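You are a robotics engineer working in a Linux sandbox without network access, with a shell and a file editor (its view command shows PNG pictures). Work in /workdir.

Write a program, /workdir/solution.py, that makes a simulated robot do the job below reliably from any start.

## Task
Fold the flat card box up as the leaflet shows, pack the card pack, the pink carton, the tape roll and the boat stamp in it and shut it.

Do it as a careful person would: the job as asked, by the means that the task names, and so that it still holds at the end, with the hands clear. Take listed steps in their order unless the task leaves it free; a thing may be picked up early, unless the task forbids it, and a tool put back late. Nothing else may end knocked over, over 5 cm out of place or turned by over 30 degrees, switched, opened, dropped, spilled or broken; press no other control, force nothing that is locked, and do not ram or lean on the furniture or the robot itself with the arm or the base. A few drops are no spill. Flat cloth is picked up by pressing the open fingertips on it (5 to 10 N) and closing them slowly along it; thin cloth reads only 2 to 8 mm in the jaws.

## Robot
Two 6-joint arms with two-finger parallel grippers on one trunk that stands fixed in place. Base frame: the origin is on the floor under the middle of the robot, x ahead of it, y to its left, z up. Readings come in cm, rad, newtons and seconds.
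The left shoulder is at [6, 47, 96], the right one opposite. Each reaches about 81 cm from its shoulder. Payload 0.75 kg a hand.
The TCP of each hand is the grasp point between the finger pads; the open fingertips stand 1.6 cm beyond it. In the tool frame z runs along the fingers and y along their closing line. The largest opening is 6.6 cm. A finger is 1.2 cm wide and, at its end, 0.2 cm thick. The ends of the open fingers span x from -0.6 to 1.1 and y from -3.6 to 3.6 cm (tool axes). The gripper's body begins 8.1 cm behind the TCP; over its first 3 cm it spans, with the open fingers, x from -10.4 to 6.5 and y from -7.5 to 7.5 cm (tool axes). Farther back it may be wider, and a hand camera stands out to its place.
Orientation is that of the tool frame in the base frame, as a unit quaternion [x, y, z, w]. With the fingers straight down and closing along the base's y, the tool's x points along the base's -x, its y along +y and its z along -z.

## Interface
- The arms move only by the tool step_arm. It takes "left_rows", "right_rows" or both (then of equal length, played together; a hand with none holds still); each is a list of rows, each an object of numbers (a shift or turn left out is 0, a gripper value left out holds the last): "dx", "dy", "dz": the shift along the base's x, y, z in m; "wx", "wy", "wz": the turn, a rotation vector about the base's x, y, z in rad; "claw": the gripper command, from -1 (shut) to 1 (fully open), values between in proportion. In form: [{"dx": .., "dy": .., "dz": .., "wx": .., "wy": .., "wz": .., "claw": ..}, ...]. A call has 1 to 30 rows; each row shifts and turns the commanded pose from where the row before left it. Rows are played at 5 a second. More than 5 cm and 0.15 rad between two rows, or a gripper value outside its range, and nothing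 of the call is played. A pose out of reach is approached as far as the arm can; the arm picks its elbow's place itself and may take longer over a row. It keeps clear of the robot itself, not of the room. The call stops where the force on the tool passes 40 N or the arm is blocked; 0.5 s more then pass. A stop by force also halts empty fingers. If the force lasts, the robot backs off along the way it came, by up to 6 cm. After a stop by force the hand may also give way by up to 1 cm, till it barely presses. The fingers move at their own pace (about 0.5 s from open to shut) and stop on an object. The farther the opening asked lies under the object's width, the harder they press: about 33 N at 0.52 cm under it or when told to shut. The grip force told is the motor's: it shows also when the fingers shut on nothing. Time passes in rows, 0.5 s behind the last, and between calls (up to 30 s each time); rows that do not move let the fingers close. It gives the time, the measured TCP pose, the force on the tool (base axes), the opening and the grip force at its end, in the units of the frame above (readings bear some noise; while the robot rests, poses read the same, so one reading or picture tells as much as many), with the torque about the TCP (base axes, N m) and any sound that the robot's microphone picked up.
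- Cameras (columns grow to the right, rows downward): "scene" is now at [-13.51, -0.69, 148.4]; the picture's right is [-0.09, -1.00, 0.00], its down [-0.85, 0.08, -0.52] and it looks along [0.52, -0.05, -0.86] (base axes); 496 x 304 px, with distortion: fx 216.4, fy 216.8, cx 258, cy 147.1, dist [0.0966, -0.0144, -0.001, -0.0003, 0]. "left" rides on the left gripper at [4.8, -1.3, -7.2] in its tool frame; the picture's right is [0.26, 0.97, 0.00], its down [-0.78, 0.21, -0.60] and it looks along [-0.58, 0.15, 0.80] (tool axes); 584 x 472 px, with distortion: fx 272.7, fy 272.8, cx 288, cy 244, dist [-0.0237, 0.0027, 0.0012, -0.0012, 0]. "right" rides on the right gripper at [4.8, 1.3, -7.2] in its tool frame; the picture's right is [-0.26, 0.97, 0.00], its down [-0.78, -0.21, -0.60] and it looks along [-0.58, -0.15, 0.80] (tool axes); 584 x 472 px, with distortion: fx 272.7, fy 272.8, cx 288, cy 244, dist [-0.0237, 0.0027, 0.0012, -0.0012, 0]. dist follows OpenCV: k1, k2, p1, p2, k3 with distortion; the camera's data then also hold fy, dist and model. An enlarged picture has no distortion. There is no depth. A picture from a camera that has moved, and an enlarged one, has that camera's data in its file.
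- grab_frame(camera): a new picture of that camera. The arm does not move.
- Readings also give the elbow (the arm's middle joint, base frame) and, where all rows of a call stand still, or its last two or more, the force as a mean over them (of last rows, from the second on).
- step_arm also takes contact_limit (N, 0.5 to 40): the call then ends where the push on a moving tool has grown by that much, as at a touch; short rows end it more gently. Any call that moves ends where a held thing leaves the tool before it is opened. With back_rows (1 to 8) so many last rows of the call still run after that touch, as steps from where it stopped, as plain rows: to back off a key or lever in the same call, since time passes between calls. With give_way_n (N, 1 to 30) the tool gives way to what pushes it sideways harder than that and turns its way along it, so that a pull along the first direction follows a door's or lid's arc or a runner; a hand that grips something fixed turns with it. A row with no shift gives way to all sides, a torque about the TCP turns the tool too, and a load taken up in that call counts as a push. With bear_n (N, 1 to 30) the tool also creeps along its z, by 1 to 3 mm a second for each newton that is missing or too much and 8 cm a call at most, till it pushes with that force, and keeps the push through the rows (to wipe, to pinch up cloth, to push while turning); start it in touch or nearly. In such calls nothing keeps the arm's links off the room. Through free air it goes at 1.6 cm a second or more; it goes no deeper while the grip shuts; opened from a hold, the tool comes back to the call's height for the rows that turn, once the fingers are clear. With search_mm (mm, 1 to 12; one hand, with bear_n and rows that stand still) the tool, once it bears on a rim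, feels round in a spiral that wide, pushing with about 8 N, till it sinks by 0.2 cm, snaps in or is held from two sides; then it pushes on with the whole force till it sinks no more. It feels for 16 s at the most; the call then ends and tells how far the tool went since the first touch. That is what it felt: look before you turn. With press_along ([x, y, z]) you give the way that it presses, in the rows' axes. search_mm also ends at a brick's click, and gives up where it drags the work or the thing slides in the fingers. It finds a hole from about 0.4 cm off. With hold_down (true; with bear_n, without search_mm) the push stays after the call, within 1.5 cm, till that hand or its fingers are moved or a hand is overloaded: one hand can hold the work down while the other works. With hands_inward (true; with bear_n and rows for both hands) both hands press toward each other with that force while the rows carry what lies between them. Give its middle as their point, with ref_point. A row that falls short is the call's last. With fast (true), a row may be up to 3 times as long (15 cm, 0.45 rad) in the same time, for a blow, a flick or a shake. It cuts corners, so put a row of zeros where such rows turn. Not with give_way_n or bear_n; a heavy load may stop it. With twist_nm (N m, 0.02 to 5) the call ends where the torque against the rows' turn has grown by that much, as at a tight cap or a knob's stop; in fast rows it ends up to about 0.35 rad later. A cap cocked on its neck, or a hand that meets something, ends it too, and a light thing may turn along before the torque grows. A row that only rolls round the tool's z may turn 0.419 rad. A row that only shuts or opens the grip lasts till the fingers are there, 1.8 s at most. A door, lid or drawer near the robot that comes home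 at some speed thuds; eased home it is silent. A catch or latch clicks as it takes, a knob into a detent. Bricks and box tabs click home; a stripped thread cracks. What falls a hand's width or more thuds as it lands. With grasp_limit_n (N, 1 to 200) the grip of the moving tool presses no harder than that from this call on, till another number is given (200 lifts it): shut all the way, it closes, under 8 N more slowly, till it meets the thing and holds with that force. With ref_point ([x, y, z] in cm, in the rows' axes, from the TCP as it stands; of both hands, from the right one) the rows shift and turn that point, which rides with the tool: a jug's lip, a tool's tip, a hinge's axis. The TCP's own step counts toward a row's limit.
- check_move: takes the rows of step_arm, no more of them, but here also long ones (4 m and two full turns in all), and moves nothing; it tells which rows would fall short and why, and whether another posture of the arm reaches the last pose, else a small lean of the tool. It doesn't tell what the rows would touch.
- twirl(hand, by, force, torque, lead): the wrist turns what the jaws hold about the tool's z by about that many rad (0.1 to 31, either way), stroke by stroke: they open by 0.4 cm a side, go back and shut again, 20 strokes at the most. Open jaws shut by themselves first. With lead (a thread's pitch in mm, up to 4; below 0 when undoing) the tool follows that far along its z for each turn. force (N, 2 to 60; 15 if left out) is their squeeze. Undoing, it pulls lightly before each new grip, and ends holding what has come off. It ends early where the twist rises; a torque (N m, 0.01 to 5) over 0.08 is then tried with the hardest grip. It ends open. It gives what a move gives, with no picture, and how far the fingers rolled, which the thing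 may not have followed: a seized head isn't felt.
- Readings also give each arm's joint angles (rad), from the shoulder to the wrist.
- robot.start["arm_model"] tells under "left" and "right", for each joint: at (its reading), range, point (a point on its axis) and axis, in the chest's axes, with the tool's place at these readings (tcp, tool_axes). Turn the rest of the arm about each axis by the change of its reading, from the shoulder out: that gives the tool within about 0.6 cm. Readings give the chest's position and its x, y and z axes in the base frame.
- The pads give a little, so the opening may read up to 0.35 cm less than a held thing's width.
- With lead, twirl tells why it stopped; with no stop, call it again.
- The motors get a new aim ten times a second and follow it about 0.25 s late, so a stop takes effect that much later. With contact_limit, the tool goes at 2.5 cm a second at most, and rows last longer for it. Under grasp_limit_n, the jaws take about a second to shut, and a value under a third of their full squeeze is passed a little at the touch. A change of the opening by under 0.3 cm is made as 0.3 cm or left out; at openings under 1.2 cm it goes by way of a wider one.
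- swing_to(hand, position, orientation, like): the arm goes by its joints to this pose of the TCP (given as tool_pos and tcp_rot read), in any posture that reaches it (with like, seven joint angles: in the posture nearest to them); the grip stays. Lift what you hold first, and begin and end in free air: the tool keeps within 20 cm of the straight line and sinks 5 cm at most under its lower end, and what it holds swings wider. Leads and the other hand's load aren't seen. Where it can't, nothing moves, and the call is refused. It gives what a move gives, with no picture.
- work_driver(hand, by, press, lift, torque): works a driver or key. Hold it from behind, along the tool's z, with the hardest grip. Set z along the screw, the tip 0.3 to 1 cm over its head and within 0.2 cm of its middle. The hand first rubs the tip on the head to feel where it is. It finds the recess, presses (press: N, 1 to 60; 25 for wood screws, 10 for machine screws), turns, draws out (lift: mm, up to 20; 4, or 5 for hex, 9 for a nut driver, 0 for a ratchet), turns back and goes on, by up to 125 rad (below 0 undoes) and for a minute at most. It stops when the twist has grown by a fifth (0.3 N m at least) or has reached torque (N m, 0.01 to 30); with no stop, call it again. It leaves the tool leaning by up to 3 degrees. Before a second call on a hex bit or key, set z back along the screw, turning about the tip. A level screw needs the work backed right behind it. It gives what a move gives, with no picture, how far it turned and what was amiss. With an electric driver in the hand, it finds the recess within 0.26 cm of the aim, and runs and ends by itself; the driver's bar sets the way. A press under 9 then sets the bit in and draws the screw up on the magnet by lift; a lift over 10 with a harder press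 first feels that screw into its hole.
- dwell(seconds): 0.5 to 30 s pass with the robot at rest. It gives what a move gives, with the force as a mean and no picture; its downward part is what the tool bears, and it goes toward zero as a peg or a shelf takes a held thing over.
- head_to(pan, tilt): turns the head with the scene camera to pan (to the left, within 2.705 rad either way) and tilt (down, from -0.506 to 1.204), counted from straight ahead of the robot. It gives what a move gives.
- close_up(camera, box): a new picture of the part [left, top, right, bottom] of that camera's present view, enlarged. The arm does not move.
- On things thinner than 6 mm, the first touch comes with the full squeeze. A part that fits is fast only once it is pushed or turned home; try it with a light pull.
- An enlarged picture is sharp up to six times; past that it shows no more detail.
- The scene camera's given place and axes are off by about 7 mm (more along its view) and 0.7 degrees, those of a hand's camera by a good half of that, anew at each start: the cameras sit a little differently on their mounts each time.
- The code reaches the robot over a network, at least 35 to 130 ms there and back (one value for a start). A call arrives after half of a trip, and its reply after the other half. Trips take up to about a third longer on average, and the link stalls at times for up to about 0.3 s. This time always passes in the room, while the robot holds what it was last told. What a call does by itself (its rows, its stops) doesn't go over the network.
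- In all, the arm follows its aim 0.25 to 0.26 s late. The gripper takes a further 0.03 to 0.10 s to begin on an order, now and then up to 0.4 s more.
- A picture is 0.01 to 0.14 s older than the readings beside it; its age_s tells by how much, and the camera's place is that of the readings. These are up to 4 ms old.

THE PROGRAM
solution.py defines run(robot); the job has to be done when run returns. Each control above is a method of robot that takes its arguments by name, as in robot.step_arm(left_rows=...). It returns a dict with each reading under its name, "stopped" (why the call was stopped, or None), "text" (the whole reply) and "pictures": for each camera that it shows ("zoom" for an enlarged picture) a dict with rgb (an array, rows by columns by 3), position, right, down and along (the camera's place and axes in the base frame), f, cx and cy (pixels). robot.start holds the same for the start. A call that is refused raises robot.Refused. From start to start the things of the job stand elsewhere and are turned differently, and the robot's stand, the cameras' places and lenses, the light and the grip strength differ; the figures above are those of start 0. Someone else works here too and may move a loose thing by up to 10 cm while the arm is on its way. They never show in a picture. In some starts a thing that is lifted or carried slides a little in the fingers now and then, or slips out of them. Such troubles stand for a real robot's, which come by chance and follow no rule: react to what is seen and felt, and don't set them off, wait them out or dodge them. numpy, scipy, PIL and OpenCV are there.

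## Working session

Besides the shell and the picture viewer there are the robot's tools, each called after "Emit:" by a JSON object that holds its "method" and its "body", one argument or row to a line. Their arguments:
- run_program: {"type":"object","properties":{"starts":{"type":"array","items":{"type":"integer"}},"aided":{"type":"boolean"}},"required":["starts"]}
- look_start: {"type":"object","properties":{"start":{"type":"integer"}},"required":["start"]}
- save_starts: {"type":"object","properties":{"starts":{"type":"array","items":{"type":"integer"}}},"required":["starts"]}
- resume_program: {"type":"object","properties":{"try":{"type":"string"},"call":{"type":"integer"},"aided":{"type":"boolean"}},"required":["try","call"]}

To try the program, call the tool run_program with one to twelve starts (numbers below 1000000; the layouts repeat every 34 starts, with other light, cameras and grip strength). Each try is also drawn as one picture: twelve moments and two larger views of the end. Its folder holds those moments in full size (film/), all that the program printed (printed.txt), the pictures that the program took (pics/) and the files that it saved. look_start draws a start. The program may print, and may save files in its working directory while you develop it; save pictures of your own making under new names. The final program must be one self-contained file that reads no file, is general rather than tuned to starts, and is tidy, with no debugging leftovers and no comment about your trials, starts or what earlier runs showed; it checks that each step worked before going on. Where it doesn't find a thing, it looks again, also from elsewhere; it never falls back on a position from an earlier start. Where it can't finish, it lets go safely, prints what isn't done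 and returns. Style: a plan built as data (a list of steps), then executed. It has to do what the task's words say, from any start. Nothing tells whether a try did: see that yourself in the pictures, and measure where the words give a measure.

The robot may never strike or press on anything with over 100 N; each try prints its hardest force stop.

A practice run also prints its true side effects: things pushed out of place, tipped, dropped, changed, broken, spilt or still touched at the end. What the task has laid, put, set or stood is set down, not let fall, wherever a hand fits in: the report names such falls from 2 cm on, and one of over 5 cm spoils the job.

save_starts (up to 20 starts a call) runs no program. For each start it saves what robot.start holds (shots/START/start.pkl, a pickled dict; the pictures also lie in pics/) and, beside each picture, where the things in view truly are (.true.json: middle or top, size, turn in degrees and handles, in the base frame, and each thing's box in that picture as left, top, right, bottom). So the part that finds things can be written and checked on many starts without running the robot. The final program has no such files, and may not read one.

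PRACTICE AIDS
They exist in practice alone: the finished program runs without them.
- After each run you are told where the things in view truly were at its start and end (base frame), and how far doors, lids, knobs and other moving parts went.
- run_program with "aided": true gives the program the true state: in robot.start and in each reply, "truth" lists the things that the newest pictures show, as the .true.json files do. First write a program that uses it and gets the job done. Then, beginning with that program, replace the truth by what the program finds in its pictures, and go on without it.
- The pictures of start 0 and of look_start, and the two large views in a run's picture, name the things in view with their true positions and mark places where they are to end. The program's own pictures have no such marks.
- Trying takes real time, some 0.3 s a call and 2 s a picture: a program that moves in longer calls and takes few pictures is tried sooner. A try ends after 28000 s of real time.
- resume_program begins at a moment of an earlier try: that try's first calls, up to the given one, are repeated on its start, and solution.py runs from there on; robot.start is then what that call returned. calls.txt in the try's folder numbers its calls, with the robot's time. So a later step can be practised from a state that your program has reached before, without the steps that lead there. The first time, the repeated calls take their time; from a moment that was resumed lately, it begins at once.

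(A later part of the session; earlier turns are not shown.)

```bash
cd /workdir && cat dev/moves.py dev/plan.py
```

```text
# ---------------------------------------------------------------- plain moves

PARK = {"left": np.array([29.0, 37.0, 96.0]), "right": np.array([28.0, -33.0, 96.0])}
WORK = np.array([35.0, 5.0, TABLE])      # the middle of the place where both hands reach


def natural(hand, point, spin=0.0, more=0.0):
    """Tool axes that lean toward the shoulder only as far as the reach needs, and so many degrees more."""
    back = (hand.arm.shoulder - point) * (1, 1, 0)
    lean = np.clip((np.linalg.norm(back) - 55) * 2.6 + more, 0, 45)
    return leaning(about(UP, spin) @ cross(back, UP), unit(back) * lean)


def park(bot):
    """Both hands go out of the scene camera's way and turn their own cameras to the work; the higher one first, if it can."""
    def go(hand):
        place = PARK[hand.side]
        away = unit((place - WORK) * (1, 1, 0))
        if np.linalg.norm(hand.pose[0] - place) > 3:
            travel(hand, (place, leaning(cross(away, UP), away * 36), OPEN), bot.box)

    lower, higher = sorted(bot.hands, key=lambda hand: hand.pose[0][2])
    with suppress(Trouble):
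        go(higher)
    go(lower)
    go(higher)


def lead(hand, way, step=0.8, free=False):
    """Follow the poses; where the opening changes much, the hand waits for its fingers."""
    poses, width = [], hand.aim[2]
    for pose in way:
        poses += [pose] * (3 if abs(pose[2] - width) > 1.4 else 1)
        width = pose[2]
    if hand.move(poses, step, 0.08, free):
        raise Trouble(f"the {hand.side} hand was stopped")


def seize(hand, way):
    """Follow the poses, the last of which shuts the jaws on card."""
    lead(hand, way)
    if not 0.1 < hand.opening < 1.3:
        raise Trouble(f"the card isn't in the {hand.side} hand's jaws")


def nudge(hand, pose, rows=1):
    """Go to a pose while the jaws work on card, which may slip in them or keep the arm from going all the way."""
    for _ in range(3):
        stopped = hand.move([pose] * (3 if abs(pose[2] - hand.aim[2]) > 1.4 else rows), 0.9, 0.08)
        if not stopped:
            break
        if "held thing" not in stopped and "out of reach" not in stopped:
            raise Trouble(f"the {hand.side} hand was stopped")


def knead(hand, way, rows=2):
    """Follow the poses one by one, each from where the hand has truly got to."""
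    for pose in way:
        nudge(hand, pose, rows)
        hand.resume()


def urge(hand, way, most=0.07, near=0.45):
    """Follow the poses against a resistance: the command runs ahead by what the hand falls short."""
    for pose in way:
        for _ in range(3):
            nudge(hand, pose)
            hand.push = np.clip(hand.push + 0.8 * (hand.arm.joints(*pose[:2]) - hand.q), -most, most)
            if np.linalg.norm(hand.pose[0] - pose[0]) < near:
                break


def ease(hand):
    """Take the push out of the command."""
    hand.push, hand.aim = np.zeros(6), (*hand.pose, hand.aim[2])


def settle(hand, pose):
    for _ in range(4):
        lead(hand, [pose], 1.0, True)
        if np.linalg.norm(hand.pose[0] - pose[0]) < 0.15:
            break


def hover(hand, pose, box, height=6.0):
    travel(hand, hand.arm.reined(shifted(pose, UP * height)), box)


def alight(hand, pose):
    lead(hand, [shifted(pose, UP * 2)], 3.0, True)
    settle(hand, pose)


def bear(hand, newtons, direction=-UP, rows=10, **options):
    """Creep on till the fingertips push that hard in this direction."""
    beyond = hand.arm.give(hand.q, direction * (newtons + 3))
    hand.bot.step({hand: STILL * rows}, bear_n=newtons, press_along=unit(beyond).tolist(), **options)
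    hand.command = (hand.command[0] + beyond, hand.command[1])


def pin(hand, pose, newtons=14):
    """From above the pose, set the fingertips down and keep them pushing."""
    alight(hand, shifted(pose, UP * 0.6))
    bear(hand, newtons, hold_down=True)


def rise(hand, by=7.0, way=None):
    """Draw the hand off; card that has been caught on a finger may slip from it."""
    p, R = hand.pose
    way = unit(UP - R[:, 2]) if way is None else way
    poses = [(p + way * d, R, hand.aim[2]) for d in (0.1, 0.5, 1.2)] + [hand.arm.reined((p + way * by, R, hand.aim[2]))]
    if hand.move(poses, 3.0, 0.08, True):
        lead(hand, poses[-1:], 3.0, True)


def draw(bot, ways, newtons):
    """The hands bear on what lies under them and draw it over the table along their ways."""
    for hand, way in ways.items():
        alight(hand, shifted(way[0], UP * 0.6))

    def play(rows):
        if bot.step(rows, bear_n=newtons, press_along=[0, 0, -1]):
            raise Trouble("the hands were stopped")

    play(dict.fromkeys(ways, STILL * 12))
    offs = {hand: hand.pose[0] - way[0][0] for hand, way in ways.items()}
    for first in (1, -1):
        play({hand: hand.rows([shifted(pose, offs[hand]) for pose in way[first:]]) for hand, way in ways.items()})
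    for hand in ways:
        rise(hand)


def let_go(bot):
    """Whatever the hands are at: open them a little and draw them up and back, gripping ones first."""
    for hand in sorted(bot.hands, key=lambda hand: -hand.opening):
        p, R = hand.pose
        if p[2] < TABLE + 21:
            ease(hand)
            width, way = min(OPEN, hand.opening + 3), unit(UP - 2 * R[:, 2])
            for pose in [(p, R, width)] * 2 + [(p + way, R, width)] + [hand.arm.reined((p + way * d, R, width)) for d in (4, 8)]:
                with suppress(Trouble):
                    hand.move([pose, pose], 1.5)


# ---------------------------------------------------------------- choosing and reaching poses

CHOSE = []  # dbg
FINGERS = 8                 # the first spheres of an arm are those of its fingers


def leaning(closing, lean=(0, 0, 0)):
    """Tool axes: fingers down, then the wrist leant along `lean`, whose length is in degrees."""
    R, degrees = frame(-UP, closing), np.linalg.norm(lean)
    return about(cross(UP, lean), degrees) @ R if degrees > 1e-6 else R


def at(point, R, width=0.0, finger=0):
    """The pose that has the fingertips' middle, or with finger = 1 or -1 that fingertip, at the point."""
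    return point - R @ (0, finger * width / 2, TIP), R, width


def shifted(pose, shift):
    return pose[0] + shift, pose[1], pose[2]


def gap_to_dots(balls, dots):
    return cdist(balls[:, :3], dots).min(1) - balls[:, 3]


def crowding(balls, others):
    gaps = cdist(balls[:, :3], others[:, :3]) - balls[:, 3:] - others[:, 3]
    return max(0.0, 1 - (gaps.min() - 1.0) / 3.0)


class Keep:
    """Points of the box to keep off: all of them with the gripper's body, those that stand up with the fingers too.

    The fingers may touch the panels named in `worked`.
    """

    def __init__(self, boxes, worked=(), goods=()):
        self.body = np.vstack([box.dots() for box in boxes if box] + [NOWHERE])
        rest = np.vstack([box.dots([name]) for box in boxes if box for name in PANELS if name not in worked] + [NOWHERE])
        self.fingers = np.vstack([rest[rest[:, 2] > TABLE + 2.2]] + [good.dots() for good in goods])


def off_deck(balls):
    return (np.hypot(np.maximum(0, balls[:, 0] - DECK_X), np.maximum(0, balls[:, 2] - DECK_Z)) - balls[:, 3]).min()


def strain(hand, pose, keep, aloft=False):
    """How cramped a pose is (0 is free, 1 touches the room, the box or a joint's end), and the arm's spheres."""
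    bot = hand.bot
    q = hand.arm.joints(*pose[:2])
    balls = hand.arm.balls(q, pose[2])
    z, r, deck = balls[:, 2], balls[:, 3], off_deck(balls) - 1.0
    if deck < 5:
        deck = min(deck, off_deck(hand.motors.balls(q, pose[2])) - 1.9)   # the robot's own guard goes by the motors
    body = slice(0 if aloft else FINGERS, None)
    beside = np.maximum(0, bot.edge - balls[:, :3] @ bot.inward)
    gaps = [(hand.arm.slack(q), 0.3),
            (deck, 1.6),
            ((np.hypot(beside, np.maximum(0, z - TABLE)) - r)[body].min() - 0.3, 1.5),
            ((beside - r)[z < TABLE - 0.2].min(initial=9), 1.2),
            ((bot.wall - balls[:, :3] @ cross(bot.inward, UP) - r).min() - 0.3, 2.0),
            (gap_to_dots(balls[body], bot.things).min() - 0.5, 2.0),
            (gap_to_dots(balls[body], keep.body).min(), 1.5),
            (gap_to_dots(balls[:FINGERS], keep.fingers).min(), 1.2)]
    hand.why = int(np.argmax([1 - gap / wanted for gap, wanted in gaps]))  # dbg
    return max(max(0.0, 1 - gap / wanted) for gap, wanted in gaps), balls


def rate(hand, make, settings, keep):
    """The workable settings of a stroke, best first: (cost, setting, spheres swept).

    `settings` holds pairs of an extra cost and the arguments with which `make` gives the stroke's poses.
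    """
    rated = []
    why = [0] * 9  # dbg
    for extra, setting in settings:
        worst, swept, q0 = 0.0, [], None
        for pose in make(*setting):
            q = hand.arm.joints(*pose[:2])
            cramped, balls = strain(hand, pose, keep)
            worst, q0 = max(worst, cramped, 0 if q0 is None else np.abs(q - q0).max() - 1.2), q
            swept.append(balls)
            if worst >= 1:
                why[hand.why if cramped >= 1 else 8] += 1  # dbg
                break
        else:
            rated.append((extra + worst ** 2, setting, np.vstack(swept)))
    if not rated: CHOSE[:] = 'none fits', hand.side, why  # dbg
    return sorted(rated, key=lambda r: r[0])


def best_pair(firsts, seconds):
    """The least cost, and the settings for it, at which two hands can work and keep apart."""
    best, least = None, np.inf
    for a in firsts:
        for b in seconds:
            if a[0] + b[0] >= least:
                break
            crowded = crowding(a[2], b[2])
            if crowded < 1 and a[0] + b[0] + crowded ** 2 < least:
                best, least = (a[1], b[1]), a[0] + b[0] + crowded ** 2
                parts = (a[0], b[0], crowded)  # dbg
    if best is None:
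        raise Trouble("there is no room for the hands")
    CHOSE[:] = np.array(parts), best  # dbg
    return least, *best


def choose(hand, make, settings, keep):
    """The best setting of a stroke while the other hand stays where it is."""
    return best_pair(rate(hand, make, settings, keep), [(0, None, hand.bot.other(hand).balls)])[1]


def travel(hand, goal, box):
    """Through free air to the goal, by the shortest of a few routes that keeps clear."""
    arm, width = hand.arm, goal[2]
    q0, q1 = arm.joints(*hand.aim[:2]), arm.joints(*goal[:2])

    def raised(q, by):
        return q + by * np.array([0, 1, -0.3 * (q[2] > 0.6), 0, 0, 0])

    def drawn_in(share):
        return np.r_[q0[0] + (q1[0] - q0[0]) * share, 1.7, 2.0, 0, 1.25, (q0[5] + q1[5]) / 2]

    routes = [[]] + [[raised(q0, by), raised(q1, by)] for by in (0.1, 0.2, 0.35)]
    routes += [[raised(q0, by), np.r_[raised((q0 + q1) / 2, by)[:5], q[5]], raised(q1, by)] for by in (0.1, 0.25) for q in (q0, q1)]
    narrow = [[raised(q0, by), drawn_in(share), drawn_in(1 - share), raised(q1, by)] for share in (0, 0.45) for by in (0.1, 0.3)]
    routes = narrow + routes[1:] if abs(q1[0] - q0[0]) > 0.9 else routes + narrow
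    best, least = None, np.inf
    others, keep = hand.bot.other(hand).balls, Keep([box])

    def cramped(pose):
        own, balls = strain(hand, pose, keep, aloft=True)
        return max(own, crowding(balls, others))

    floor = max(0.3, *(cramped((*arm.pose(q), width)) for q in (q0, q1)))
    for route in routes:
        stops, poses = [q0] + route + [q1], []
        for a, b in zip(stops, stops[1:]):
            n = int(max(1, np.abs(b - a) @ [1, 0.7, 0.7, 0.7, 0.7, 0.7] / 0.13, abs(b[0] - a[0]) / 0.07))
            poses += [(*arm.pose(a + (b - a) * t), width) for t in np.arange(1, n + 1) / n]
        worst = max(map(cramped, poses))
        if worst < least:
            best, least = poses, worst
        if worst <= floor + 0.1:
            break
    if least > max(1.0, floor + 0.1):
        raise Trouble(f"the {hand.side} hand finds no free way")
    if hand.play_rows(best, True):
        raise Trouble(f"the {hand.side} hand met something on its way")


def leeway(bot, box):
    """How far (cm) the box is from the deck, from the other things, and from tipping off the table."""
    dots = box.dots()
    raised = dots[dots[:, 2] > TABLE + 2.6]
    return min(raised[:, 0].min(initial=99) - DECK_X - 0.3, cdist(dots[:, :2], bot.things[:, :2]).min() - 0.8,
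               box.middle @ bot.inward - bot.edge - 4)


def fitted_in(bot, box, most=9):
    """The box shifted as little as will give it room."""
    shifts = sorted((np.array([x, y, 0.0]) for x in range(-5, 6) for y in range(-5, 8)), key=np.linalg.norm)
    best, least = None, np.inf
    for shift in shifts:
        if np.linalg.norm(shift) >= min(least, most):
            break
        moved = Box(box.middle + shift, box.axes, box.angles)
        cost = np.linalg.norm(shift) + 8 * max(0, 1.0 - leeway(bot, moved))
        if cost < least:
            best, least = moved, cost
    return best


def passage(bot, box, middle, yaw):
    """States of the box on a clear way over the table to that place."""
    spin = wrapped(yaw - box.yaw)
    count = int(max(abs(spin) / 12, np.linalg.norm(middle - box.middle) / 4)) + 1
    return [box] + [fitted_in(bot, box.moved(box.middle + (middle - box.middle) * t, box.yaw + spin * t))
                    for t in np.arange(1, count + 1) / count]
```

```bash
cd /workdir && cat dev/fold.py dev/pack.py
```

```text
# ---------------------------------------------------------------- strokes: the poses of a hand, given the box

def grip_pose(box, name, along, reach, width, skew, flip, off=0.0):
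    """Jaws about a panel, the tips `reach` from its crease and `off` to its outer side."""
    c, out, normal = box.hinge(name)
    axis = cross(out, normal)
    F = about(axis, box.angles[name])
    R = F @ about(normal, skew) @ frame(-out, normal * flip)
    return at(c + axis * along + F @ (out * reach - normal * off), R, width)


def backed(pose, by):
    return shifted(pose, -by * pose[1][:, 2])


def pin_stroke(box, name):
    def make(u, v, tilt, toward, spin):
        return [at(box.point(name, u, v, CARD / 2), leaning(heading(spin), heading(toward) * tilt))]
    return make


def pin_settings(spots):
    leans = [(0, 0)] + [(tilt, toward) for tilt in (15, 30) for toward in range(0, 360, 45)]
    return [(cost + tilt / 150, (u, v, tilt, toward, spin))
            for cost, u, v in spots for tilt, toward in leans for spin in range(0, 360, 45)]


def skews(limit, step=10):
    return [(abs(skew) / 100, (skew, flip)) for skew in range(-limit, limit + 1, step) for flip in (1, -1)]


def start_stroke(box):
    """Take the overhanging right front ear in the jaws and turn the right side up by it."""
    def make(skew, flip):
        def pose(angle, width, off=0.0):
            return grip_pose(box.folded({"right side": angle}), "right side", 9.0, 1.6, width, skew, flip, off)
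        return [backed(pose(45, 6, 2), 4), pose(45, 6, 2), pose(45, 2.5, 0.6), pose(45, 0)] + \
               [pose(angle, 0) for angle in (60, 75, 90, 100, 85, 70, 52)] + [pose(52, 3), backed(pose(52, 3), 5)]
    return make


def wall_stroke(name, along, boxes, reach=2.0):
    """Take a wall in the jaws, lead it through these states of the box and let go."""
    def make(skew, flip):
        def pose(box, width):
            low = np.clip((75 - box.angles[name]) / 25, 0, 1)
            return grip_pose(box, name, along, reach, width, skew, flip, -0.33 if name == "front wall" else -0.22 * low * width)
        return [backed(pose(boxes[0], 3), 4), pose(boxes[0], 3)] + [pose(box, 0) for box in boxes] + \
               [pose(boxes[-1], 2), backed(pose(boxes[-1], 2), 5)]
    return make


def hinged(box, name, by):
    """The box with that panel left where it is and all the rest turned up about its crease."""
    c, out, normal = box.hinge(name)
    F = about(cross(out, normal), -by)
    return Box(c + F @ (box.middle - c), F @ box.axes, dict(box.angles, **{name: box.angles[name] + by}))


def press_stroke(box, name, length):
    """One finger pad pushes a raised panel over, and its tip lays it flat."""
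    c, out, normal = box.hinge(name)
    axis, start = cross(out, normal), box.angles[name] - 8

    def make(along, first, last, skew, flip):
        def pose(angle):
            lean = np.interp(angle, [45, 110], [first, last])
            L, F = about(axis, -lean), about(axis, angle)
            way = L @ -normal if angle < 90 - lean else F @ -out
            edge = c + axis * along + F @ (out * length - normal * CARD / 2)
            point = edge + way * min(np.interp(angle, [40, 70], [1.3, 0.9]), (edge[2] - TABLE - 0.45) / max(0.1, -way[2]))
            return at(point, L @ about(out, skew) @ frame(-normal, out * flip), 4.0, flip)
        poses = [pose(angle) for angle in np.linspace(start, 136, int((136 - start) / 12) + 2)]
        return [shifted(poses[0], out * 1.2)] + poses
    return make


def ear_stroke(box, name):
    """One fingertip drags an ear round, low down so that the side wall stays up; then the jaws pinch the two together."""
    crease, out = PANELS[name][1:3]
    inward, out, up = box.axes @ (-np.sign(crease[0]), 0, 0), box.axes @ out, box.axes[:, 2]
    foot, radius = box.point("floor", np.sign(crease[0]) * HALF_U, crease[1]), 4.1 if "front" in name else 3.4
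    spin = cross(out, inward)

    def make(skew, last, flip):
        def pose(angle):
            late, F = np.interp(angle, [48, 90], [0, 1]), about(spin, np.clip(angle, -25, 25))
            R = leaning(inward * flip, (1 - late) * F @ (skew * out - 31 * inward) + late * (skew * out - last * inward))
            width = np.interp(angle, [45, 90], [0, 6])
            height = max(np.interp(angle, [0, 90], [1.1, 1.5]), 1.1 + width * flip * R[2, 1])
            return at(foot + radius * about(spin, angle) @ out + up * height, R, width, flip)
        first = min(box.angles[name], 100) - 30
        poses = [pose(angle) for angle in np.linspace(first, 130, int((130 - first) / 15) + 2)]
        return poses + [at(foot - out * 3.0 + inward * 0.3 + up * height, poses[-1][1], width) for height, width in ((1.6, 3.5), (1.6, 0.0), (1.6, 2.0), (6.6, 2.0))]
    return make


FRONT = ("front wall", "wall top", "inner wall")
# The wall's top is creased first, while the wall lies flat: a wall that stood up straight would push the ears in.
HEM = [(12, 8, 6), (15, 26, 10), (14, 45, 12), (6, 68, 12), (2, 86, 12), (0, 100, 12), (0, 70, 6), (0, 45, 3)]
HOIST = [(3, 66, 5), (20, 66, 5), (40, 57, 4), (54, 50, 2), (42, 52, 3), (30, 53, 3)]
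STAND = [(30, 56, 2), (42, 58, 2), (54, 60, 2), (66, 62, 3), (77, 63, 3), (86, 64, 3), (68, 56, 2), (46, 50, 1)]
ROLL = [(56, 62, 2), (65, 70, 3), (74, 76, 5), (82, 80, 7), (86, 83, 10), (87, 85, 14), (88, 85, 19), (88, 86, 30), (88, 88, 42), (88, 88, 54)]


def front_at(box, angles):
    return box.folded(dict(zip(FRONT, angles)))


def front_axes(box, lean, skew, flip):
    """Tool axes with the jaws across the front wall and the fingers pointing down and into the box."""
    U, V, W = box.axes.T
    return about(U, lean) @ about(V, skew) @ frame(-W, V * flip)


def hem_stroke(box):
    """The shut fingers get under the overhanging inner wall and push it up and over."""
    now = [box.angles[name] for name in FRONT]

    def make(u, first, skew, flip):
        def pose(angles):
            total, bent = sum(angles), front_at(box, angles)
            lean = np.interp(total, [26, 55, 75, 85], [first, 24, 14, 8])
            R, edge = front_axes(box, lean, skew, flip), bent.point("inner wall", u, -15.85, -CARD / 2)
            if total < 110 - lean:      # the card's edge lies on the finger's slanting back
                return at(edge + np.interp(total, [55, 85], [1.5, 1.8]) * R[:, 2] - 0.5 * flip * R[:, 1], R)
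            return at(edge + 1.7 * bent.place("inner wall")[0][:, 1], R)
        poses, off = [pose(now)] + [pose(angles) for angles in HEM if sum(angles) > min(sum(now) + 8, 47)], -2.5 * box.axes[:, 1]
        return [shifted(poses[0], off)] + poses + [shifted(poses[-1], off / 2)]
    return make


def hoist_stroke(box):
    """Take the slanting inner wall in the jaws and lift the front wall by it."""
    def make(along, skew, flip):
        def pose(state, width):
            return grip_pose(state, "inner wall", along, 2.2, width, skew, flip)
        last = pose(front_at(box, HOIST[-1]), 3)
        return [backed(pose(box, 3), 4), pose(box, 3), pose(box, 0)] + [pose(front_at(box, angles), 0) for angles in HOIST] + [last, backed(last, 4)]
    return make


def stand_stroke(box):
    """The shut fingers push the front wall upright by the foot of the inner wall, and let it spring back."""
    now = [box.angles[name] for name in FRONT]

    def make(u, first, skew, flip):
        def pose(angles):
            lean = np.interp(angles[0], [30, 80], [first, 25])
            return at(front_at(box, angles).point("inner wall", u, -12.5, -CARD / 2), front_axes(box, lean, skew, flip))
        poses, off = [pose(now)] + [pose(angles) for angles in STAND if angles[0] > min(now[0] + 4, 45)], -2.5 * box.axes[:, 1]
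        return [shifted(poses[0], off)] + poses + [shifted(poses[-1], off / 2)]
    return make


def roll_stroke(box):
    """One finger pushes the inner wall over and down into the box; then the jaws pinch it to the front wall, low down."""
    V, now = box.axes[:, 1], [box.angles[name] for name in FRONT]

    def make(u, last, skew, flip):
        def pose(angles):
            total, bent = sum(angles), front_at(box, angles)
            inset = np.interp(total, [140, 185, 192, 204, 218, 230], [1.7, 1.1, 0.95, 0.85, 0.6, 0.3])
            point = bent.point("inner wall", u, -15.85 + inset, -CARD / 2)
            R = front_axes(box, np.interp(total, [120, 160, 190], [27, last, 0]), skew, flip)
            return at(point, R, np.interp(total, [120, 170, 185, 192, 204, 218, 230], [0, 5.8, 5.4, 4.5, 4.2, 4.0, 3.6]), flip)

        def span(wall, width):
            """The jaws span a wall that is rolled already, the outer finger on its face."""
            point = box.folded({"front wall": wall}).point("front wall", u, -HALF_V - 3.1, -CARD / 2)
            return at(point, front_axes(box, 20, skew, flip), width, -flip)

        if now[1] + now[2] > 80:
            wide = shifted(span(now[0], OPEN), -V * 1.2)
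            poses = [backed(wide, 4), wide] + [span(angle, OPEN) for angle in np.linspace(now[0], 88, 3)]
            poses += [backed(span(88, OPEN), 0.3), backed(span(88, 4.1), 0.3)] + [pose(angles) for angles in ROLL[-3:]]
        else:
            poses = [shifted(pose(now), -V * 2.5), pose(now)] + [pose(angles) for angles in ROLL if sum(angles) > sum(now) + 8]
        return poses + [at(box.point("floor", u, v, 0.5), poses[-1][1], width) for v, width in ((-5.5, 3.0), (-5.95, 2.0), (-6.35, 0.0))]
    return make


def click_stroke(box):
    """The lower fingertip of the slightly open jaws comes down on the front wall's top; the second pose is where it strives to."""
    def make(u, tilt, toward, spin):
        R = leaning(heading(box.yaw + spin), heading(box.yaw + toward) * tilt)
        return [at(box.point("floor", u, -6.45, WALL + height), R, 1.2, -np.sign(R[2, 1])) for height in (0.35, -1.0)]
    return make


def tipped(box, by):
    """The box tipped forward over the foot of its front wall."""
    F, foot = about(box.axes[:, 0], by), box.point("floor", 0, -HALF_V)
    return Box(foot + F @ (box.middle - foot), F @ box.axes, box.angles)


def lift_stroke(box, first):
    """Take the raised lid's end in the jaws and stand the back wall up by it, pulling so that the lid stays straight."""
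    def make(along, skew, flip):
        def pose(angle, width, pull=0.0):
            return grip_pose(box.folded({"back wall": angle, "lid": 0}), "lid", along, 10.3 + pull, width, skew, flip)
        return [backed(pose(first, OPEN), 9), pose(first, OPEN), pose(first + 4, 0)] + \
               [pose(angle, 0, 0.7) for angle in (first + 10, 75, 88, 99)] + [pose(angle, 0, 0.3) for angle in (80, 65, 50)] + \
               [pose(50, 3), backed(pose(50, 3), 7)]
    return make


def bend_stroke(box, name, last):
    """Take a wing or the flap of the lid in the jaws, turn it about its crease and let it spring back."""
    def make(along, skew, flip, lid):
        def pose(angle, width):
            back = box.angles["back wall"] + lid * np.clip(angle / last, 0, 1)
            return grip_pose(box.folded({name: angle, "back wall": back}), name, along, 1.8, width, skew, flip)
        first, rest = box.angles[name], 0.565 * last - 2
        return [backed(pose(first, 4), 6), pose(first, 4)] + [pose(angle, 0) for angle in np.linspace(first, last, 8)] + \
               [pose(angle, 0) for angle in np.linspace(last, rest, 4)[1:]] + [pose(rest, 2), backed(pose(rest, 2), 6)]
    return make


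def pinch_stroke(box, name):
    """One finger lies behind the lid, the other on the rim of a wing or the flap: shutting, they crease it sharply."""
    def make(along, skew, flip, behind, upright):
        lift = max(0, upright - box.angles["back wall"] - box.angles["lid"])

        def pose(angle, wider, raised=1.0):
            c, out, normal = box.folded({key: box.angles[key] + raised * lift / 2 for key in ("back wall", "lid")}).hinge(name)
            axis = cross(out, normal)
            back = c + axis * along - out * behind - normal * CARD / 2
            span = c + axis * along + about(axis, angle) @ (out * 3.45 - normal * CARD / 2) - back
            tilt = np.degrees(np.arctan2(span @ out, span @ normal)) - 8 * np.cos(np.radians(skew))
            F = about(axis, -max(0, tilt - (1 - raised) * lift * (name == "lid flap")))
            R, width = F @ about(normal, skew) @ frame(-out, normal * flip), np.clip(span @ F @ normal + wider, 0, OPEN)
            return at(back - F @ normal * max(0, wider) / 2 * (1 - raised * (lift > 0)), R, width, -flip)
        first = box.angles[name]
        last = pose(175, -1)
        return [backed(pose(first, 1.4, 0), 6), pose(first, 1.4, 0), pose(first, 1.0, 0.5), pose(first, 0.6)] + \
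               [pose(angle, -0.3) for angle in np.linspace(first + 5, 160, 7)] + [last, last] + \
               [pose(angle, 0) for angle in (160, 145, 130, 115, 100)] + [pose(90, 1.2, 0.5), backed(pose(90, 1.2, 0.5), 6)]
    return make


HALF_SHUT = {"back wall": 90, "lid": 67}


def lid_axes(box, lean, skew, flip):
    """Tool axes with the jaws across the back wall and the fingers pointing down and toward the front."""
    return front_axes(box, -lean, 0, flip) @ about((0, 1, 0), skew)


def straddle(box, u, skew, flip, behind=CARD / 2, below=1.0):
    """One fingertip is on the half-shut lid, the other behind the back wall and below its top."""
    slope = np.radians(90 - HALF_SHUT["lid"])
    lean = slope + np.arcsin((CARD / 2 - behind * np.sin(slope) + below * np.cos(slope)) / OPEN)
    return at(box.point("floor", u, HALF_V + behind, WALL - below), lid_axes(box, np.degrees(lean), skew, flip), OPEN, flip)


def lid_stroke(box):
    """The shut fingers push the lid up and half over; then the jaws open and come down astride its crease."""
    back, lid = box.angles["back wall"], box.angles["lid"]

    def make(u, skew, flip):
        def pose(back, lid, off=0.0):
            total = back + lid
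            bent, v = box.folded({"back wall": back, "lid": lid}), 10.98 + np.interp(total, [70, 110], [10.3, 7.5])
            point = bent.point("lid", u, v, -np.interp(total, [45, 75], [1.3, 0.2]) - off)
            return at(point, lid_axes(box, np.interp(total, [110, 150], [50, 15]), skew, flip))
        totals = [total for total in range(46, 157, 10) if total > min(back + lid + 4, 140)]
        backs = np.interp(totals, [min(back + lid, 114), 115, 130], [back, 80, 90])
        first = pose(back, lid, 1.2)
        return [backed(first, 6), first] + [pose(b, total - b) for b, total in zip(backs, totals)] + \
               [straddle(box, u, skew, flip, *rear) for rear in ((1.5, -1.5), (1.2, 0.8), ())]
    return make


def fence_stroke(box):
    """Both fingertips come up to the front wall's face and keep the box from sliding."""
    U, V, W = box.axes.T

    def make(u, lean, flip):
        pose = at(box.point("floor", u, -HALF_V - 0.5, 3.0), about(U, lean) @ frame(-W, U * flip), 5.5)
        return [shifted(pose, -1.5 * V), pose]
    return make


def tuck_stroke(box, play=0.0):
    """One fingertip bends the flap in and the other takes the lid down; the box may give way backward by `play`."""
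    back = box.angles["back wall"]
    start = back + box.angles["lid"] - 90

    def make(u, lean, skew, flip):
        def state(lid, flap):
            given = np.interp(flap, [90, 110], [0, play]) * box.axes[:, 1]
            return box.moved(box.middle + given, box.yaw).folded({"lid": lid + 90 - back, "lid flap": max(flap, box.angles["lid flap"])})

        def pose(lid, flap, gap=0.0, off=0.0):
            bent, R = state(lid, flap), front_axes(box, lean + lid - 60, skew, flip)
            point, (corner, _, inward) = bent.point("lid flap", u, 25.35, -CARD / 2 - off), bent.hinge("lid flap")
            return at(point, R, ((point - corner) @ inward + CARD / 2 + gap) / (-flip * R[:, 1] @ inward), -flip)

        def down(lid, width):
            return at(state(lid, 110).point("lid", u, 20.8, -CARD / 2), front_axes(box, 18, skew, flip), width, flip)
        first = pose(start, 0, 3.0, 1.5)
        return [backed(first, 3), first, pose(start, 76, 1.2), pose(start, 90, 0.5), pose(max(start, 66), 101)] + \
               [pose(max(start, lid), 111) for lid in (69, 72, 75, 78)] + [down(79, 3.4), down(80, 6), down(85, 6), down(90, 6)]
    return make


# ---------------------------------------------------------------- the goods

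BOARD = 0.9                 # thickness of the board on which the goods lie
GOODS_BOARD = (17.0, 19.0, BOARD)
# size; place (u, v) in the box; the jaws' line there, from u; the jaws' possible lines on the thing, from its length
GOODS = {"card pack": ((7.0, 5.0, 1.6), (-3.0, -0.8), 90, (90,)),
         "pink carton": ((4.0, 4.0, 1.6), (4.0, 3.7), 0, (0, 90)),
         "tape roll": ((4.0, 4.0, 1.6), (4.2, -1.9), 0, range(0, 180, 15)),
         "boat stamp": ((3.6, 2.8, 1.7), (-2.8, 4.1), 0, (0,))}


class Good:
    """One of the things to pack: the middle of its underside, and the heading of its length."""

    def __init__(self, name, foot, yaw):
        self.name, self.foot, self.yaw, self.size = name, np.array(foot, float), yaw, GOODS[name][0] if name in GOODS else GOODS_BOARD

    def width(self, line):
        return self.size[line == 90]

    def dots(self):
        """Points of its upper face."""
        length, width, height = self.size
        outline = np.c_[oblong(-length / 2, length / 2, -width / 2, width / 2), np.zeros(4)]
        return self.foot + spread(outline, 1.0) @ about(UP, self.yaw).T + UP * height


def in_place(box, name):
    """The thing as it is to lie in the box."""
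    return Good(name, box.point("floor", *GOODS[name][1], CARD / 2), box.yaw)


def beyond_walls(box, point):
    """How far a point is outside the box's walls, seen from above; below zero inside."""
    u, v, _ = (point - box.middle) @ box.axes
    return max(abs(u) - HALF_U, abs(v) - HALF_V + CARD)


def stowed(box, good):
    """Whether a thing lies in the box and leaves room for the lid's wings and flap."""
    dots = (Good(good.name, good.foot, box.yaw if "roll" in good.name else good.yaw).dots() - box.middle) @ box.axes
    return np.abs(dots[:, 0]).max() < 7.3 and -4.7 < dots[:, 1].min() and dots[:, 1].max() < HALF_V


def take_stroke(good, box):
    """Take a thing by its sides, carry it low over the wall and set it down at its place."""
    place = in_place(box, good.name).foot
    spare = 2.2 if beyond_walls(box, good.foot) > 0 else 1.0

    def make(line, lean, flip, half_turns):
        jaws = heading(good.yaw + line)
        back, slant = cross(jaws, UP), np.sin(np.radians(lean))
        R = leaning(jaws * flip, back * lean)
        hold = UP * (0.35 + 0.8 * abs(slant)) - back * 0.4 * slant
        spin = wrapped(box.yaw + GOODS[good.name][2] - good.yaw - line, 180) + 180 * half_turns

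        def pose(t, height, width):
            F, foot = about(UP, spin * t), good.foot + (place - good.foot) * t
            return at(np.r_[foot[:2], height] + F @ hold, F @ R, width)
        wide, loose, high = min(OPEN, good.width(line) + spare), good.width(line) + 0.6, TABLE + WALL + 1.5
        return [pose(0, high, wide), pose(0, good.foot[2], wide)] + [pose(t, high, good.width(line)) for t in np.linspace(0, 1, 6)] + \
               [pose(1, place[2], loose), pose(1, high, loose)]
    return make


def take_settings(good, box):
    """Jaws that would come down on a wall of the box cost much."""
    def on_wall(line):
        tips = [good.foot + side * heading(good.yaw + line) * (good.width(line) / 2 + 0.6) for side in (1, -1)]
        return max(0, 1 - min(abs(beyond_walls(box, tip)) for tip in tips))
    return [(on_wall(line) / 2 + abs(lean) / 100 + abs(half_turns) / 10, (line, lean, flip, half_turns))
            for line in GOODS[good.name][3] for lean in (0, 10, -10, 20, -20, 30, -30, 38, -38) for flip in (1, -1) for half_turns in (-1, 0, 1)]


def drag_stroke(hand, good, shift, spin):
    """Both fingertips bear on a thing's top and draw it along and round, leaning as the reach needs."""
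    def make(u, v, width, more, flip):
        tops = {t: good.foot + shift * t + about(UP, good.yaw + spin * t) @ (u, v, good.size[2]) for t in np.linspace(0, 1, 8)}
        axes = [(top, natural(hand, top, flip + spin * (t - 0.5), more)) for t, top in tops.items()]
        return [at(top + UP * 0.8 * np.hypot(*R[:2, 2]), R, width) for top, R in axes]
    return make


def drag_settings(good, shift, spin):
    """Fingers that bear beside a thing's middle help to turn it."""
    offsets, widths = ((0,), (good.size[1] - 1.8,)) if good.name in GOODS else ((0, 1.5, -1.5, 3.5, -3.5), (6, 2))
    best = about(UP, -good.yaw) @ cross(shift, UP) * np.clip(spin, -15, 15) * 2 / (shift @ shift + 25)
    return [(np.hypot(u - best[0], v - best[1]) / 15 + (width < 3) / 8 + abs(more) / 100, (u, v, width, more, flip))
            for u in offsets for v in offsets for width in widths for more in (-4, 3, 10) for flip in (0, 180)]
```

```bash
cd /workdir && ./bf.sh && ls runs | tail -20 && ls runs/085_start68 runs/085_start68/film
```

```text
unused ['_', '__init__', 'run']
undefined []
2431 lines, longest 165
084_start38
084_start41
084_start44
084_start53
084_start57
085_start68
085_start70
085_start71
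085_start73
085_start74
085_start76
085_start77
085_start78
085_start80
085_start81
085_start83
085_start98
086_start112
086_start78
086_start98
runs/085_start68:
calls.txt
data.pkl
film
film.png
log.txt
pics
printed.txt
solution.py

runs/085_start68/film:
00_0s.png
01_101s.png
02_261s.png
03_659s.png
04_912s.png
05_1363s.png
06_1677s.png
07_1706s.png
08_1788s.png
09_1877s.png
10_1986s.png
11_2037s.png
```

Emit:
{"method": "run_program", "body": {
  "starts": [137,140,143,147,150,152,153,154,155,156,157,158],
  "aided": false
}}

```text
start 137: the program ran to its end; ended at 2145 s after 1067 calls; force stops 1, the hardest at 40 N; side effects: none; picture: runs/087_start137/film.png
truly, at the start (base frame, cm): flat card box middle [37.4, 11.7, 74.1], turned -44.0 degrees; card pack middle [59.2, -4.0, 75.7], turned -43.0 degrees; flat card box inside top [37.5, 11.8, 74.3], turned -44.0 degrees; pink carton middle [65.4, -10.5, 75.7], turned -54.0 degrees; tape roll middle [52.0, -10.2, 75.7], turned 133.0 degrees; boat stamp middle [57.8, -16.4, 75.7], turned -37.0 degrees; flat card box left side middle [29.7, 19.3, 74.1], turned to 0.0 degrees (shut 90.0, open 0.0); flat card box front wall middle [31.3, 5.4, 74.1], turned to -0.0 degrees (shut 90.0, open 0.0); flat card box left front ear middle [23.4, 12.8, 74.1], turned to -0.0 degrees (shut 90.0, open 0.0); flat card box wall top middle [29.5, 3.6, 74.1], turned to -0.0 degrees (shut 90.0, open 0.0); flat card box back wall middle [43.6, 18.0, 74.1], turned to -0.0 degrees (shut 90.0, open 0.0); flat card box left back ear middle [35.8, 25.5, 74.1], turned to 0.0 degrees (shut 90.0, open 0.0); flat card box inner wall middle [27.8, 1.9, 74.1], turned to 0.0 degrees (shut 90.0, open 0.0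); flat card box right side middle [45.2, 4.2, 74.1], turned to 0.0 degrees (shut 90.0, open 0.0); flat card box right front ear middle [38.8, -2.3, 74.1], turned to -0.0 degrees (shut 90.0, open 0.0); goods board middle [58.0, -10.0, 74.4], turned -47.0 degrees
truly, at the end (base frame, cm): flat card box middle [33.8, 3.1, 74.1], turned -11.0 degrees; flat card box inside top [33.8, 3.2, 74.3], turned -11.0 degrees; flat card box back wall middle [35.1, 9.7, 76.3], turned to 87.3 degrees (shut 90.0, open 0.0); flat card box wall top middle [32.5, -3.2, 78.5], turned to 84.4 degrees (shut 90.0, open 0.0); striped hand towel middle [29.0, 66.1, 75.7], its own corners [[32.5, 55.5, 74.3], [21.1, 64.1, 74.1], [29.4, 71.5, 79.1], [36.8, 68.2, 74.1]], 36% lying open; flat card box front wall middle [32.4, -3.5, 76.3], turned to 89.4 degrees (shut 90.0, open 0.0); flat card box inner wall middle [32.6, -2.8, 76.4], turned to 95.2 degrees (shut 90.0, open 0.0); flat card box left front ear middle [26.7, -2.0, 76.3], turned to 89.5 degrees (shut 90.0, open 0.0); flat card box lid flap middle [32.7, -2.4, 76.1], turned to 83.2 degrees (shut 90.0, open 0.0); flat card box left lid wing middle [26.0, 5.2, 76.5], turned to 97.0 degrees (shut 90.0, open 0.0); flat card box left side middle [25.3, 4.8, 76.3], turned to 89.7 degrees (shut 90.0, open 0.0); flat card box lid middle [33.9, 3.8, 78.1], turned to 95.6 degrees (shut 90.0, open 0.0); card box leaflet middle [68.4, 41.3, 87.3], turned -41.0 degrees; flat card box right lid wing middle [41.7, 2.0, 76.5], turned to 98.1 degrees (shut 90.0, open 0.0); flat card box right side middle [42.3, 1.4, 76.3], turned to 89.7 degrees (shut 90.0, open 0.0); goods board middle [56.5, -10.3, 74.4], turned -38.0 degrees
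truly, parts that move: flat card box left side turns from 90 (shut) to 0 (open) degrees: 0 at the start, -0.1 to 159.8 on the way, 89.7 at the end; flat card box front wall turns from 90 (shut) to 0 (open) degrees: -0 at the start, -4.1 to 91 on the way, 89.4 at the end; flat card box left front ear turns from 90 (shut) to 0 (open) degrees: -0 at the start, -77.3 to 172.1 on the way, 89.5 at the end; flat card box wall top turns from 90 (shut) to 0 (open) degrees: -0 at the start, -3.1 to 98.6 on the way, 84.4 at the end; flat card box back wall turns from 90 (shut) to 0 (open) degrees: -0 at the start, -1 to 90.6 on the way, 87.3 at the end; flat card box left back ear turns from 90 (shut) to 0 (open) degrees: 0 at the start, -77.2 to 172 on the way, 89.3 at the end; flat card box inner wall turns from 90 (shut) to 0 (open) degrees: 0 at the start, -1.5 to 108.7 on the way, 95.2 at the end; flat card box right side turns from 90 (shut) to 0 (open) degrees: 0 at the start, 0 to 161.6 on the way, 89.7 at the end
The box is folded, packed and shut.

start 140: the program ran to its end; ended at 2095 s after 1083 calls; force stops 0; side effects: none; picture: runs/087_start140/film.png
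truly, at the start (base frame, cm): flat card box middle [37.5, 10.2, 74.1], turned -24.0 degrees; card pack middle [61.4, -4.0, 75.7], turned -66.0 degrees; flat card box inside top [37.5, 10.3, 74.3], turned -24.0 degrees; pink carton middle [64.5, -12.5, 75.7], turned -77.0 degrees; tape roll middle [52.3, -6.8, 75.7], turned 110.0 degrees; boat stamp middle [55.2, -14.8, 75.7], turned -60.0 degrees; flat card box left side middle [27.6, 14.6, 74.1], turned to 0.0 degrees (shut 90.0, open 0.0); flat card box back wall middle [41.1, 18.2, 74.1], turned to -0.0 degrees (shut 90.0, open 0.0); flat card box front wall middle [33.8, 2.1, 74.1], turned to -0.0 degrees (shut 90.0, open 0.0); flat card box left back ear middle [31.3, 22.6, 74.1], turned to 0.0 degrees (shut 90.0, open 0.0); flat card box left front ear middle [23.9, 6.4, 74.1], turned to -0.0 degrees (shut 90.0, open 0.0); flat card box wall top middle [32.8, -0.1, 74.1], turned to -0.0 degrees (shut 90.0, open 0.0); flat card box inner wall middle [31.8, -2.4, 74.1], turned to 0.0 degrees (shut 90.0, open 0.0); flat card box right side middle [47.3, 5.7, 74.1], turned to 0.0 degrees (shut 90.0, open 0.0); flat card box right back ear middle [50.9, 13.7, 74.1], turned to 0.0 degrees (shut 90.0, open 0.0); flat card box right front ear middle [43.6, -2.5, 74.1], turned to -0.0 degrees (shut 90.0, open 0.0)
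truly, at the end (base frame, cm): flat card box middle [35.1, 0.9, 74.1], turned -15.0 degrees; flat card box inside top [35.2, 1.0, 74.3], turned -15.0 degrees; flat card box wall top middle [33.5, -5.3, 78.5], turned to 84.2 degrees (shut 90.0, open 0.0); flat card box front wall middle [33.4, -5.6, 76.3], turned to 89.3 degrees (shut 90.0, open 0.0); flat card box inner wall middle [33.6, -4.9, 76.4], turned to 94.8 degrees (shut 90.0, open 0.0); flat card box lid flap middle [33.7, -4.4, 76.1], turned to 83.8 degrees (shut 90.0, open 0.0); flat card box left front ear middle [27.8, -3.7, 76.3], turned to 89.5 degrees (shut 90.0, open 0.0); striped hand towel middle [29.0, 66.1, 75.7], its own corners [[32.5, 55.5, 74.3], [21.1, 64.1, 74.1], [29.4, 71.5, 79.1], [36.8, 68.2, 74.1]], 36% lying open; flat card box back wall middle [36.9, 7.4, 76.3], turned to 87.3 degrees (shut 90.0, open 0.0); flat card box left lid wing middle [27.5, 3.5, 76.5], turned to 94.8 degrees (shut 90.0, open 0.0); flat card box left side middle [26.8, 3.1, 76.3], turned to 90.2 degrees (shut 90.0, open 0.0); card box leaflet middle [66.9, 40.2, 87.3], turned -60.0 degrees; flat card box lid middle [35.3, 1.6, 78.1], turned to 95.7 degrees (shut 90.0, open 0.0); flat card box right side middle [43.5, -1.4, 76.3], turned to 89.8 degrees (shut 90.0, open 0.0); flat card box right lid wing middle [43.0, -0.7, 76.5], turned to 96.2 degrees (shut 90.0, open 0.0); goods board middle [56.6, -9.9, 74.4], turned -70.0 degrees
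truly, parts that move: flat card box left side turns from 90 (shut) to 0 (open) degrees: 0 at the start, -0.1 to 161.8 on the way, 90.2 at the end; flat card box back wall turns from 90 (shut) to 0 (open) degrees: -0 at the start, -0.6 to 90.6 on the way, 87.3 at the end; flat card box front wall turns from 90 (shut) to 0 (open) degrees: -0 at the start, -2.2 to 90.7 on the way, 89.3 at the end; flat card box left back ear turns from 90 (shut) to 0 (open) degrees: 0 at the start, -78.8 to 172.1 on the way, 89.4 at the end; flat card box left front ear turns from 90 (shut) to 0 (open) degrees: -0 at the start, -78.9 to 172.1 on the way, 89.5 at the end; flat card box wall top turns from 90 (shut) to 0 (open) degrees: -0 at the start, -1.3 to 98.5 on the way, 84.2 at the end; flat card box inner wall turns from 90 (shut) to 0 (open) degrees: 0 at the start, -1.5 to 109 on the way, 94.8 at the end; flat card box right side turns from 90 (shut) to 0 (open) degrees: 0 at the start, 0 to 161.7 on the way, 89.8 at the end
The box is folded, packed and shut.

start 143: the program ran to its end; ended at 2102 s after 1086 calls; force stops 1, the hardest at 49 N; side effects: none; picture: runs/087_start143/film.png
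truly, at the start (base frame, cm): flat card box middle [33.6, 13.1, 74.1], turned -50.0 degrees; card pack middle [57.0, -3.7, 75.7], turned -38.0 degrees; flat card box inside top [33.8, 13.2, 74.3], turned -50.0 degrees; pink carton middle [63.7, -9.8, 75.7], turned -49.0 degrees; tape roll middle [50.3, -10.4, 75.7], turned 138.0 degrees; boat stamp middle [56.5, -16.1, 75.7], turned -32.0 degrees; flat card box front wall middle [26.8, 7.5, 74.1], turned to -0.0 degrees (shut 90.0, open 0.0); flat card box back wall middle [40.5, 18.7, 74.1], turned to -0.0 degrees (shut 90.0, open 0.0); flat card box right side middle [40.5, 4.8, 74.1], turned to 0.0 degrees (shut 90.0, open 0.0); flat card box wall top middle [24.9, 5.9, 74.1], turned to -0.0 degrees (shut 90.0, open 0.0); flat card box left side middle [26.8, 21.5, 74.1], turned to 0.0 degrees (shut 90.0, open 0.0); flat card box inner wall middle [23.0, 4.4, 74.1], turned to 0.0 degrees (shut 90.0, open 0.0); flat card box right front ear middle [33.5, -1.0, 74.1], turned to -0.0 degrees (shut 90.0, open 0.0); flat card box right back ear middle [47.3, 10.4, 74.1], turned to 0.0 degrees (shut 90.0, open 0.0); flat card box left back ear middle [33.5, 27.0, 74.1], turned to 0.0 degrees (shut 90.0, open 0.0); flat card box lid middle [46.9, 24.0, 74.1], turned to -0.0 degrees (shut 90.0, open 0.0)
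truly, at the end (base frame, cm): flat card box middle [33.0, 0.9, 74.1], turned -19.0 degrees; flat card box inside top [33.0, 1.1, 74.3], turned -19.0 degrees; flat card box wall top middle [30.9, -5.1, 78.5], turned to 81.8 degrees (shut 90.0, open 0.0); flat card box front wall middle [30.8, -5.4, 76.3], turned to 89.4 degrees (shut 90.0, open 0.0); flat card box inner wall middle [31.0, -4.7, 76.4], turned to 97.1 degrees (shut 90.0, open 0.0); flat card box lid flap middle [31.2, -4.3, 76.2], turned to 84.6 degrees (shut 90.0, open 0.0); striped hand towel middle [29.0, 66.1, 75.7], its own corners [[32.5, 55.5, 74.3], [21.1, 64.1, 74.1], [29.4, 71.5, 79.1], [36.8, 68.2, 74.1]], 36% lying open; flat card box back wall middle [35.2, 7.3, 76.3], turned to 87.4 degrees (shut 90.0, open 0.0); flat card box left front ear middle [25.3, -3.1, 76.3], turned to 89.5 degrees (shut 90.0, open 0.0); card box leaflet middle [63.5, 44.4, 87.3], turned -35.0 degrees; flat card box left lid wing middle [25.6, 4.0, 76.6], turned to 95.4 degrees (shut 90.0, open 0.0); flat card box left side middle [24.8, 3.8, 76.3], turned to 89.7 degrees (shut 90.0, open 0.0); flat card box right side middle [41.2, -1.9, 76.3], turned to 89.7 degrees (shut 90.0, open 0.0); flat card box lid middle [33.2, 1.6, 78.2], turned to 95.0 degrees (shut 90.0, open 0.0); flat card box right lid wing middle [40.8, -1.3, 76.6], turned to 95.1 degrees (shut 90.0, open 0.0); goods board middle [56.2, -9.7, 74.4], turned -43.0 degrees
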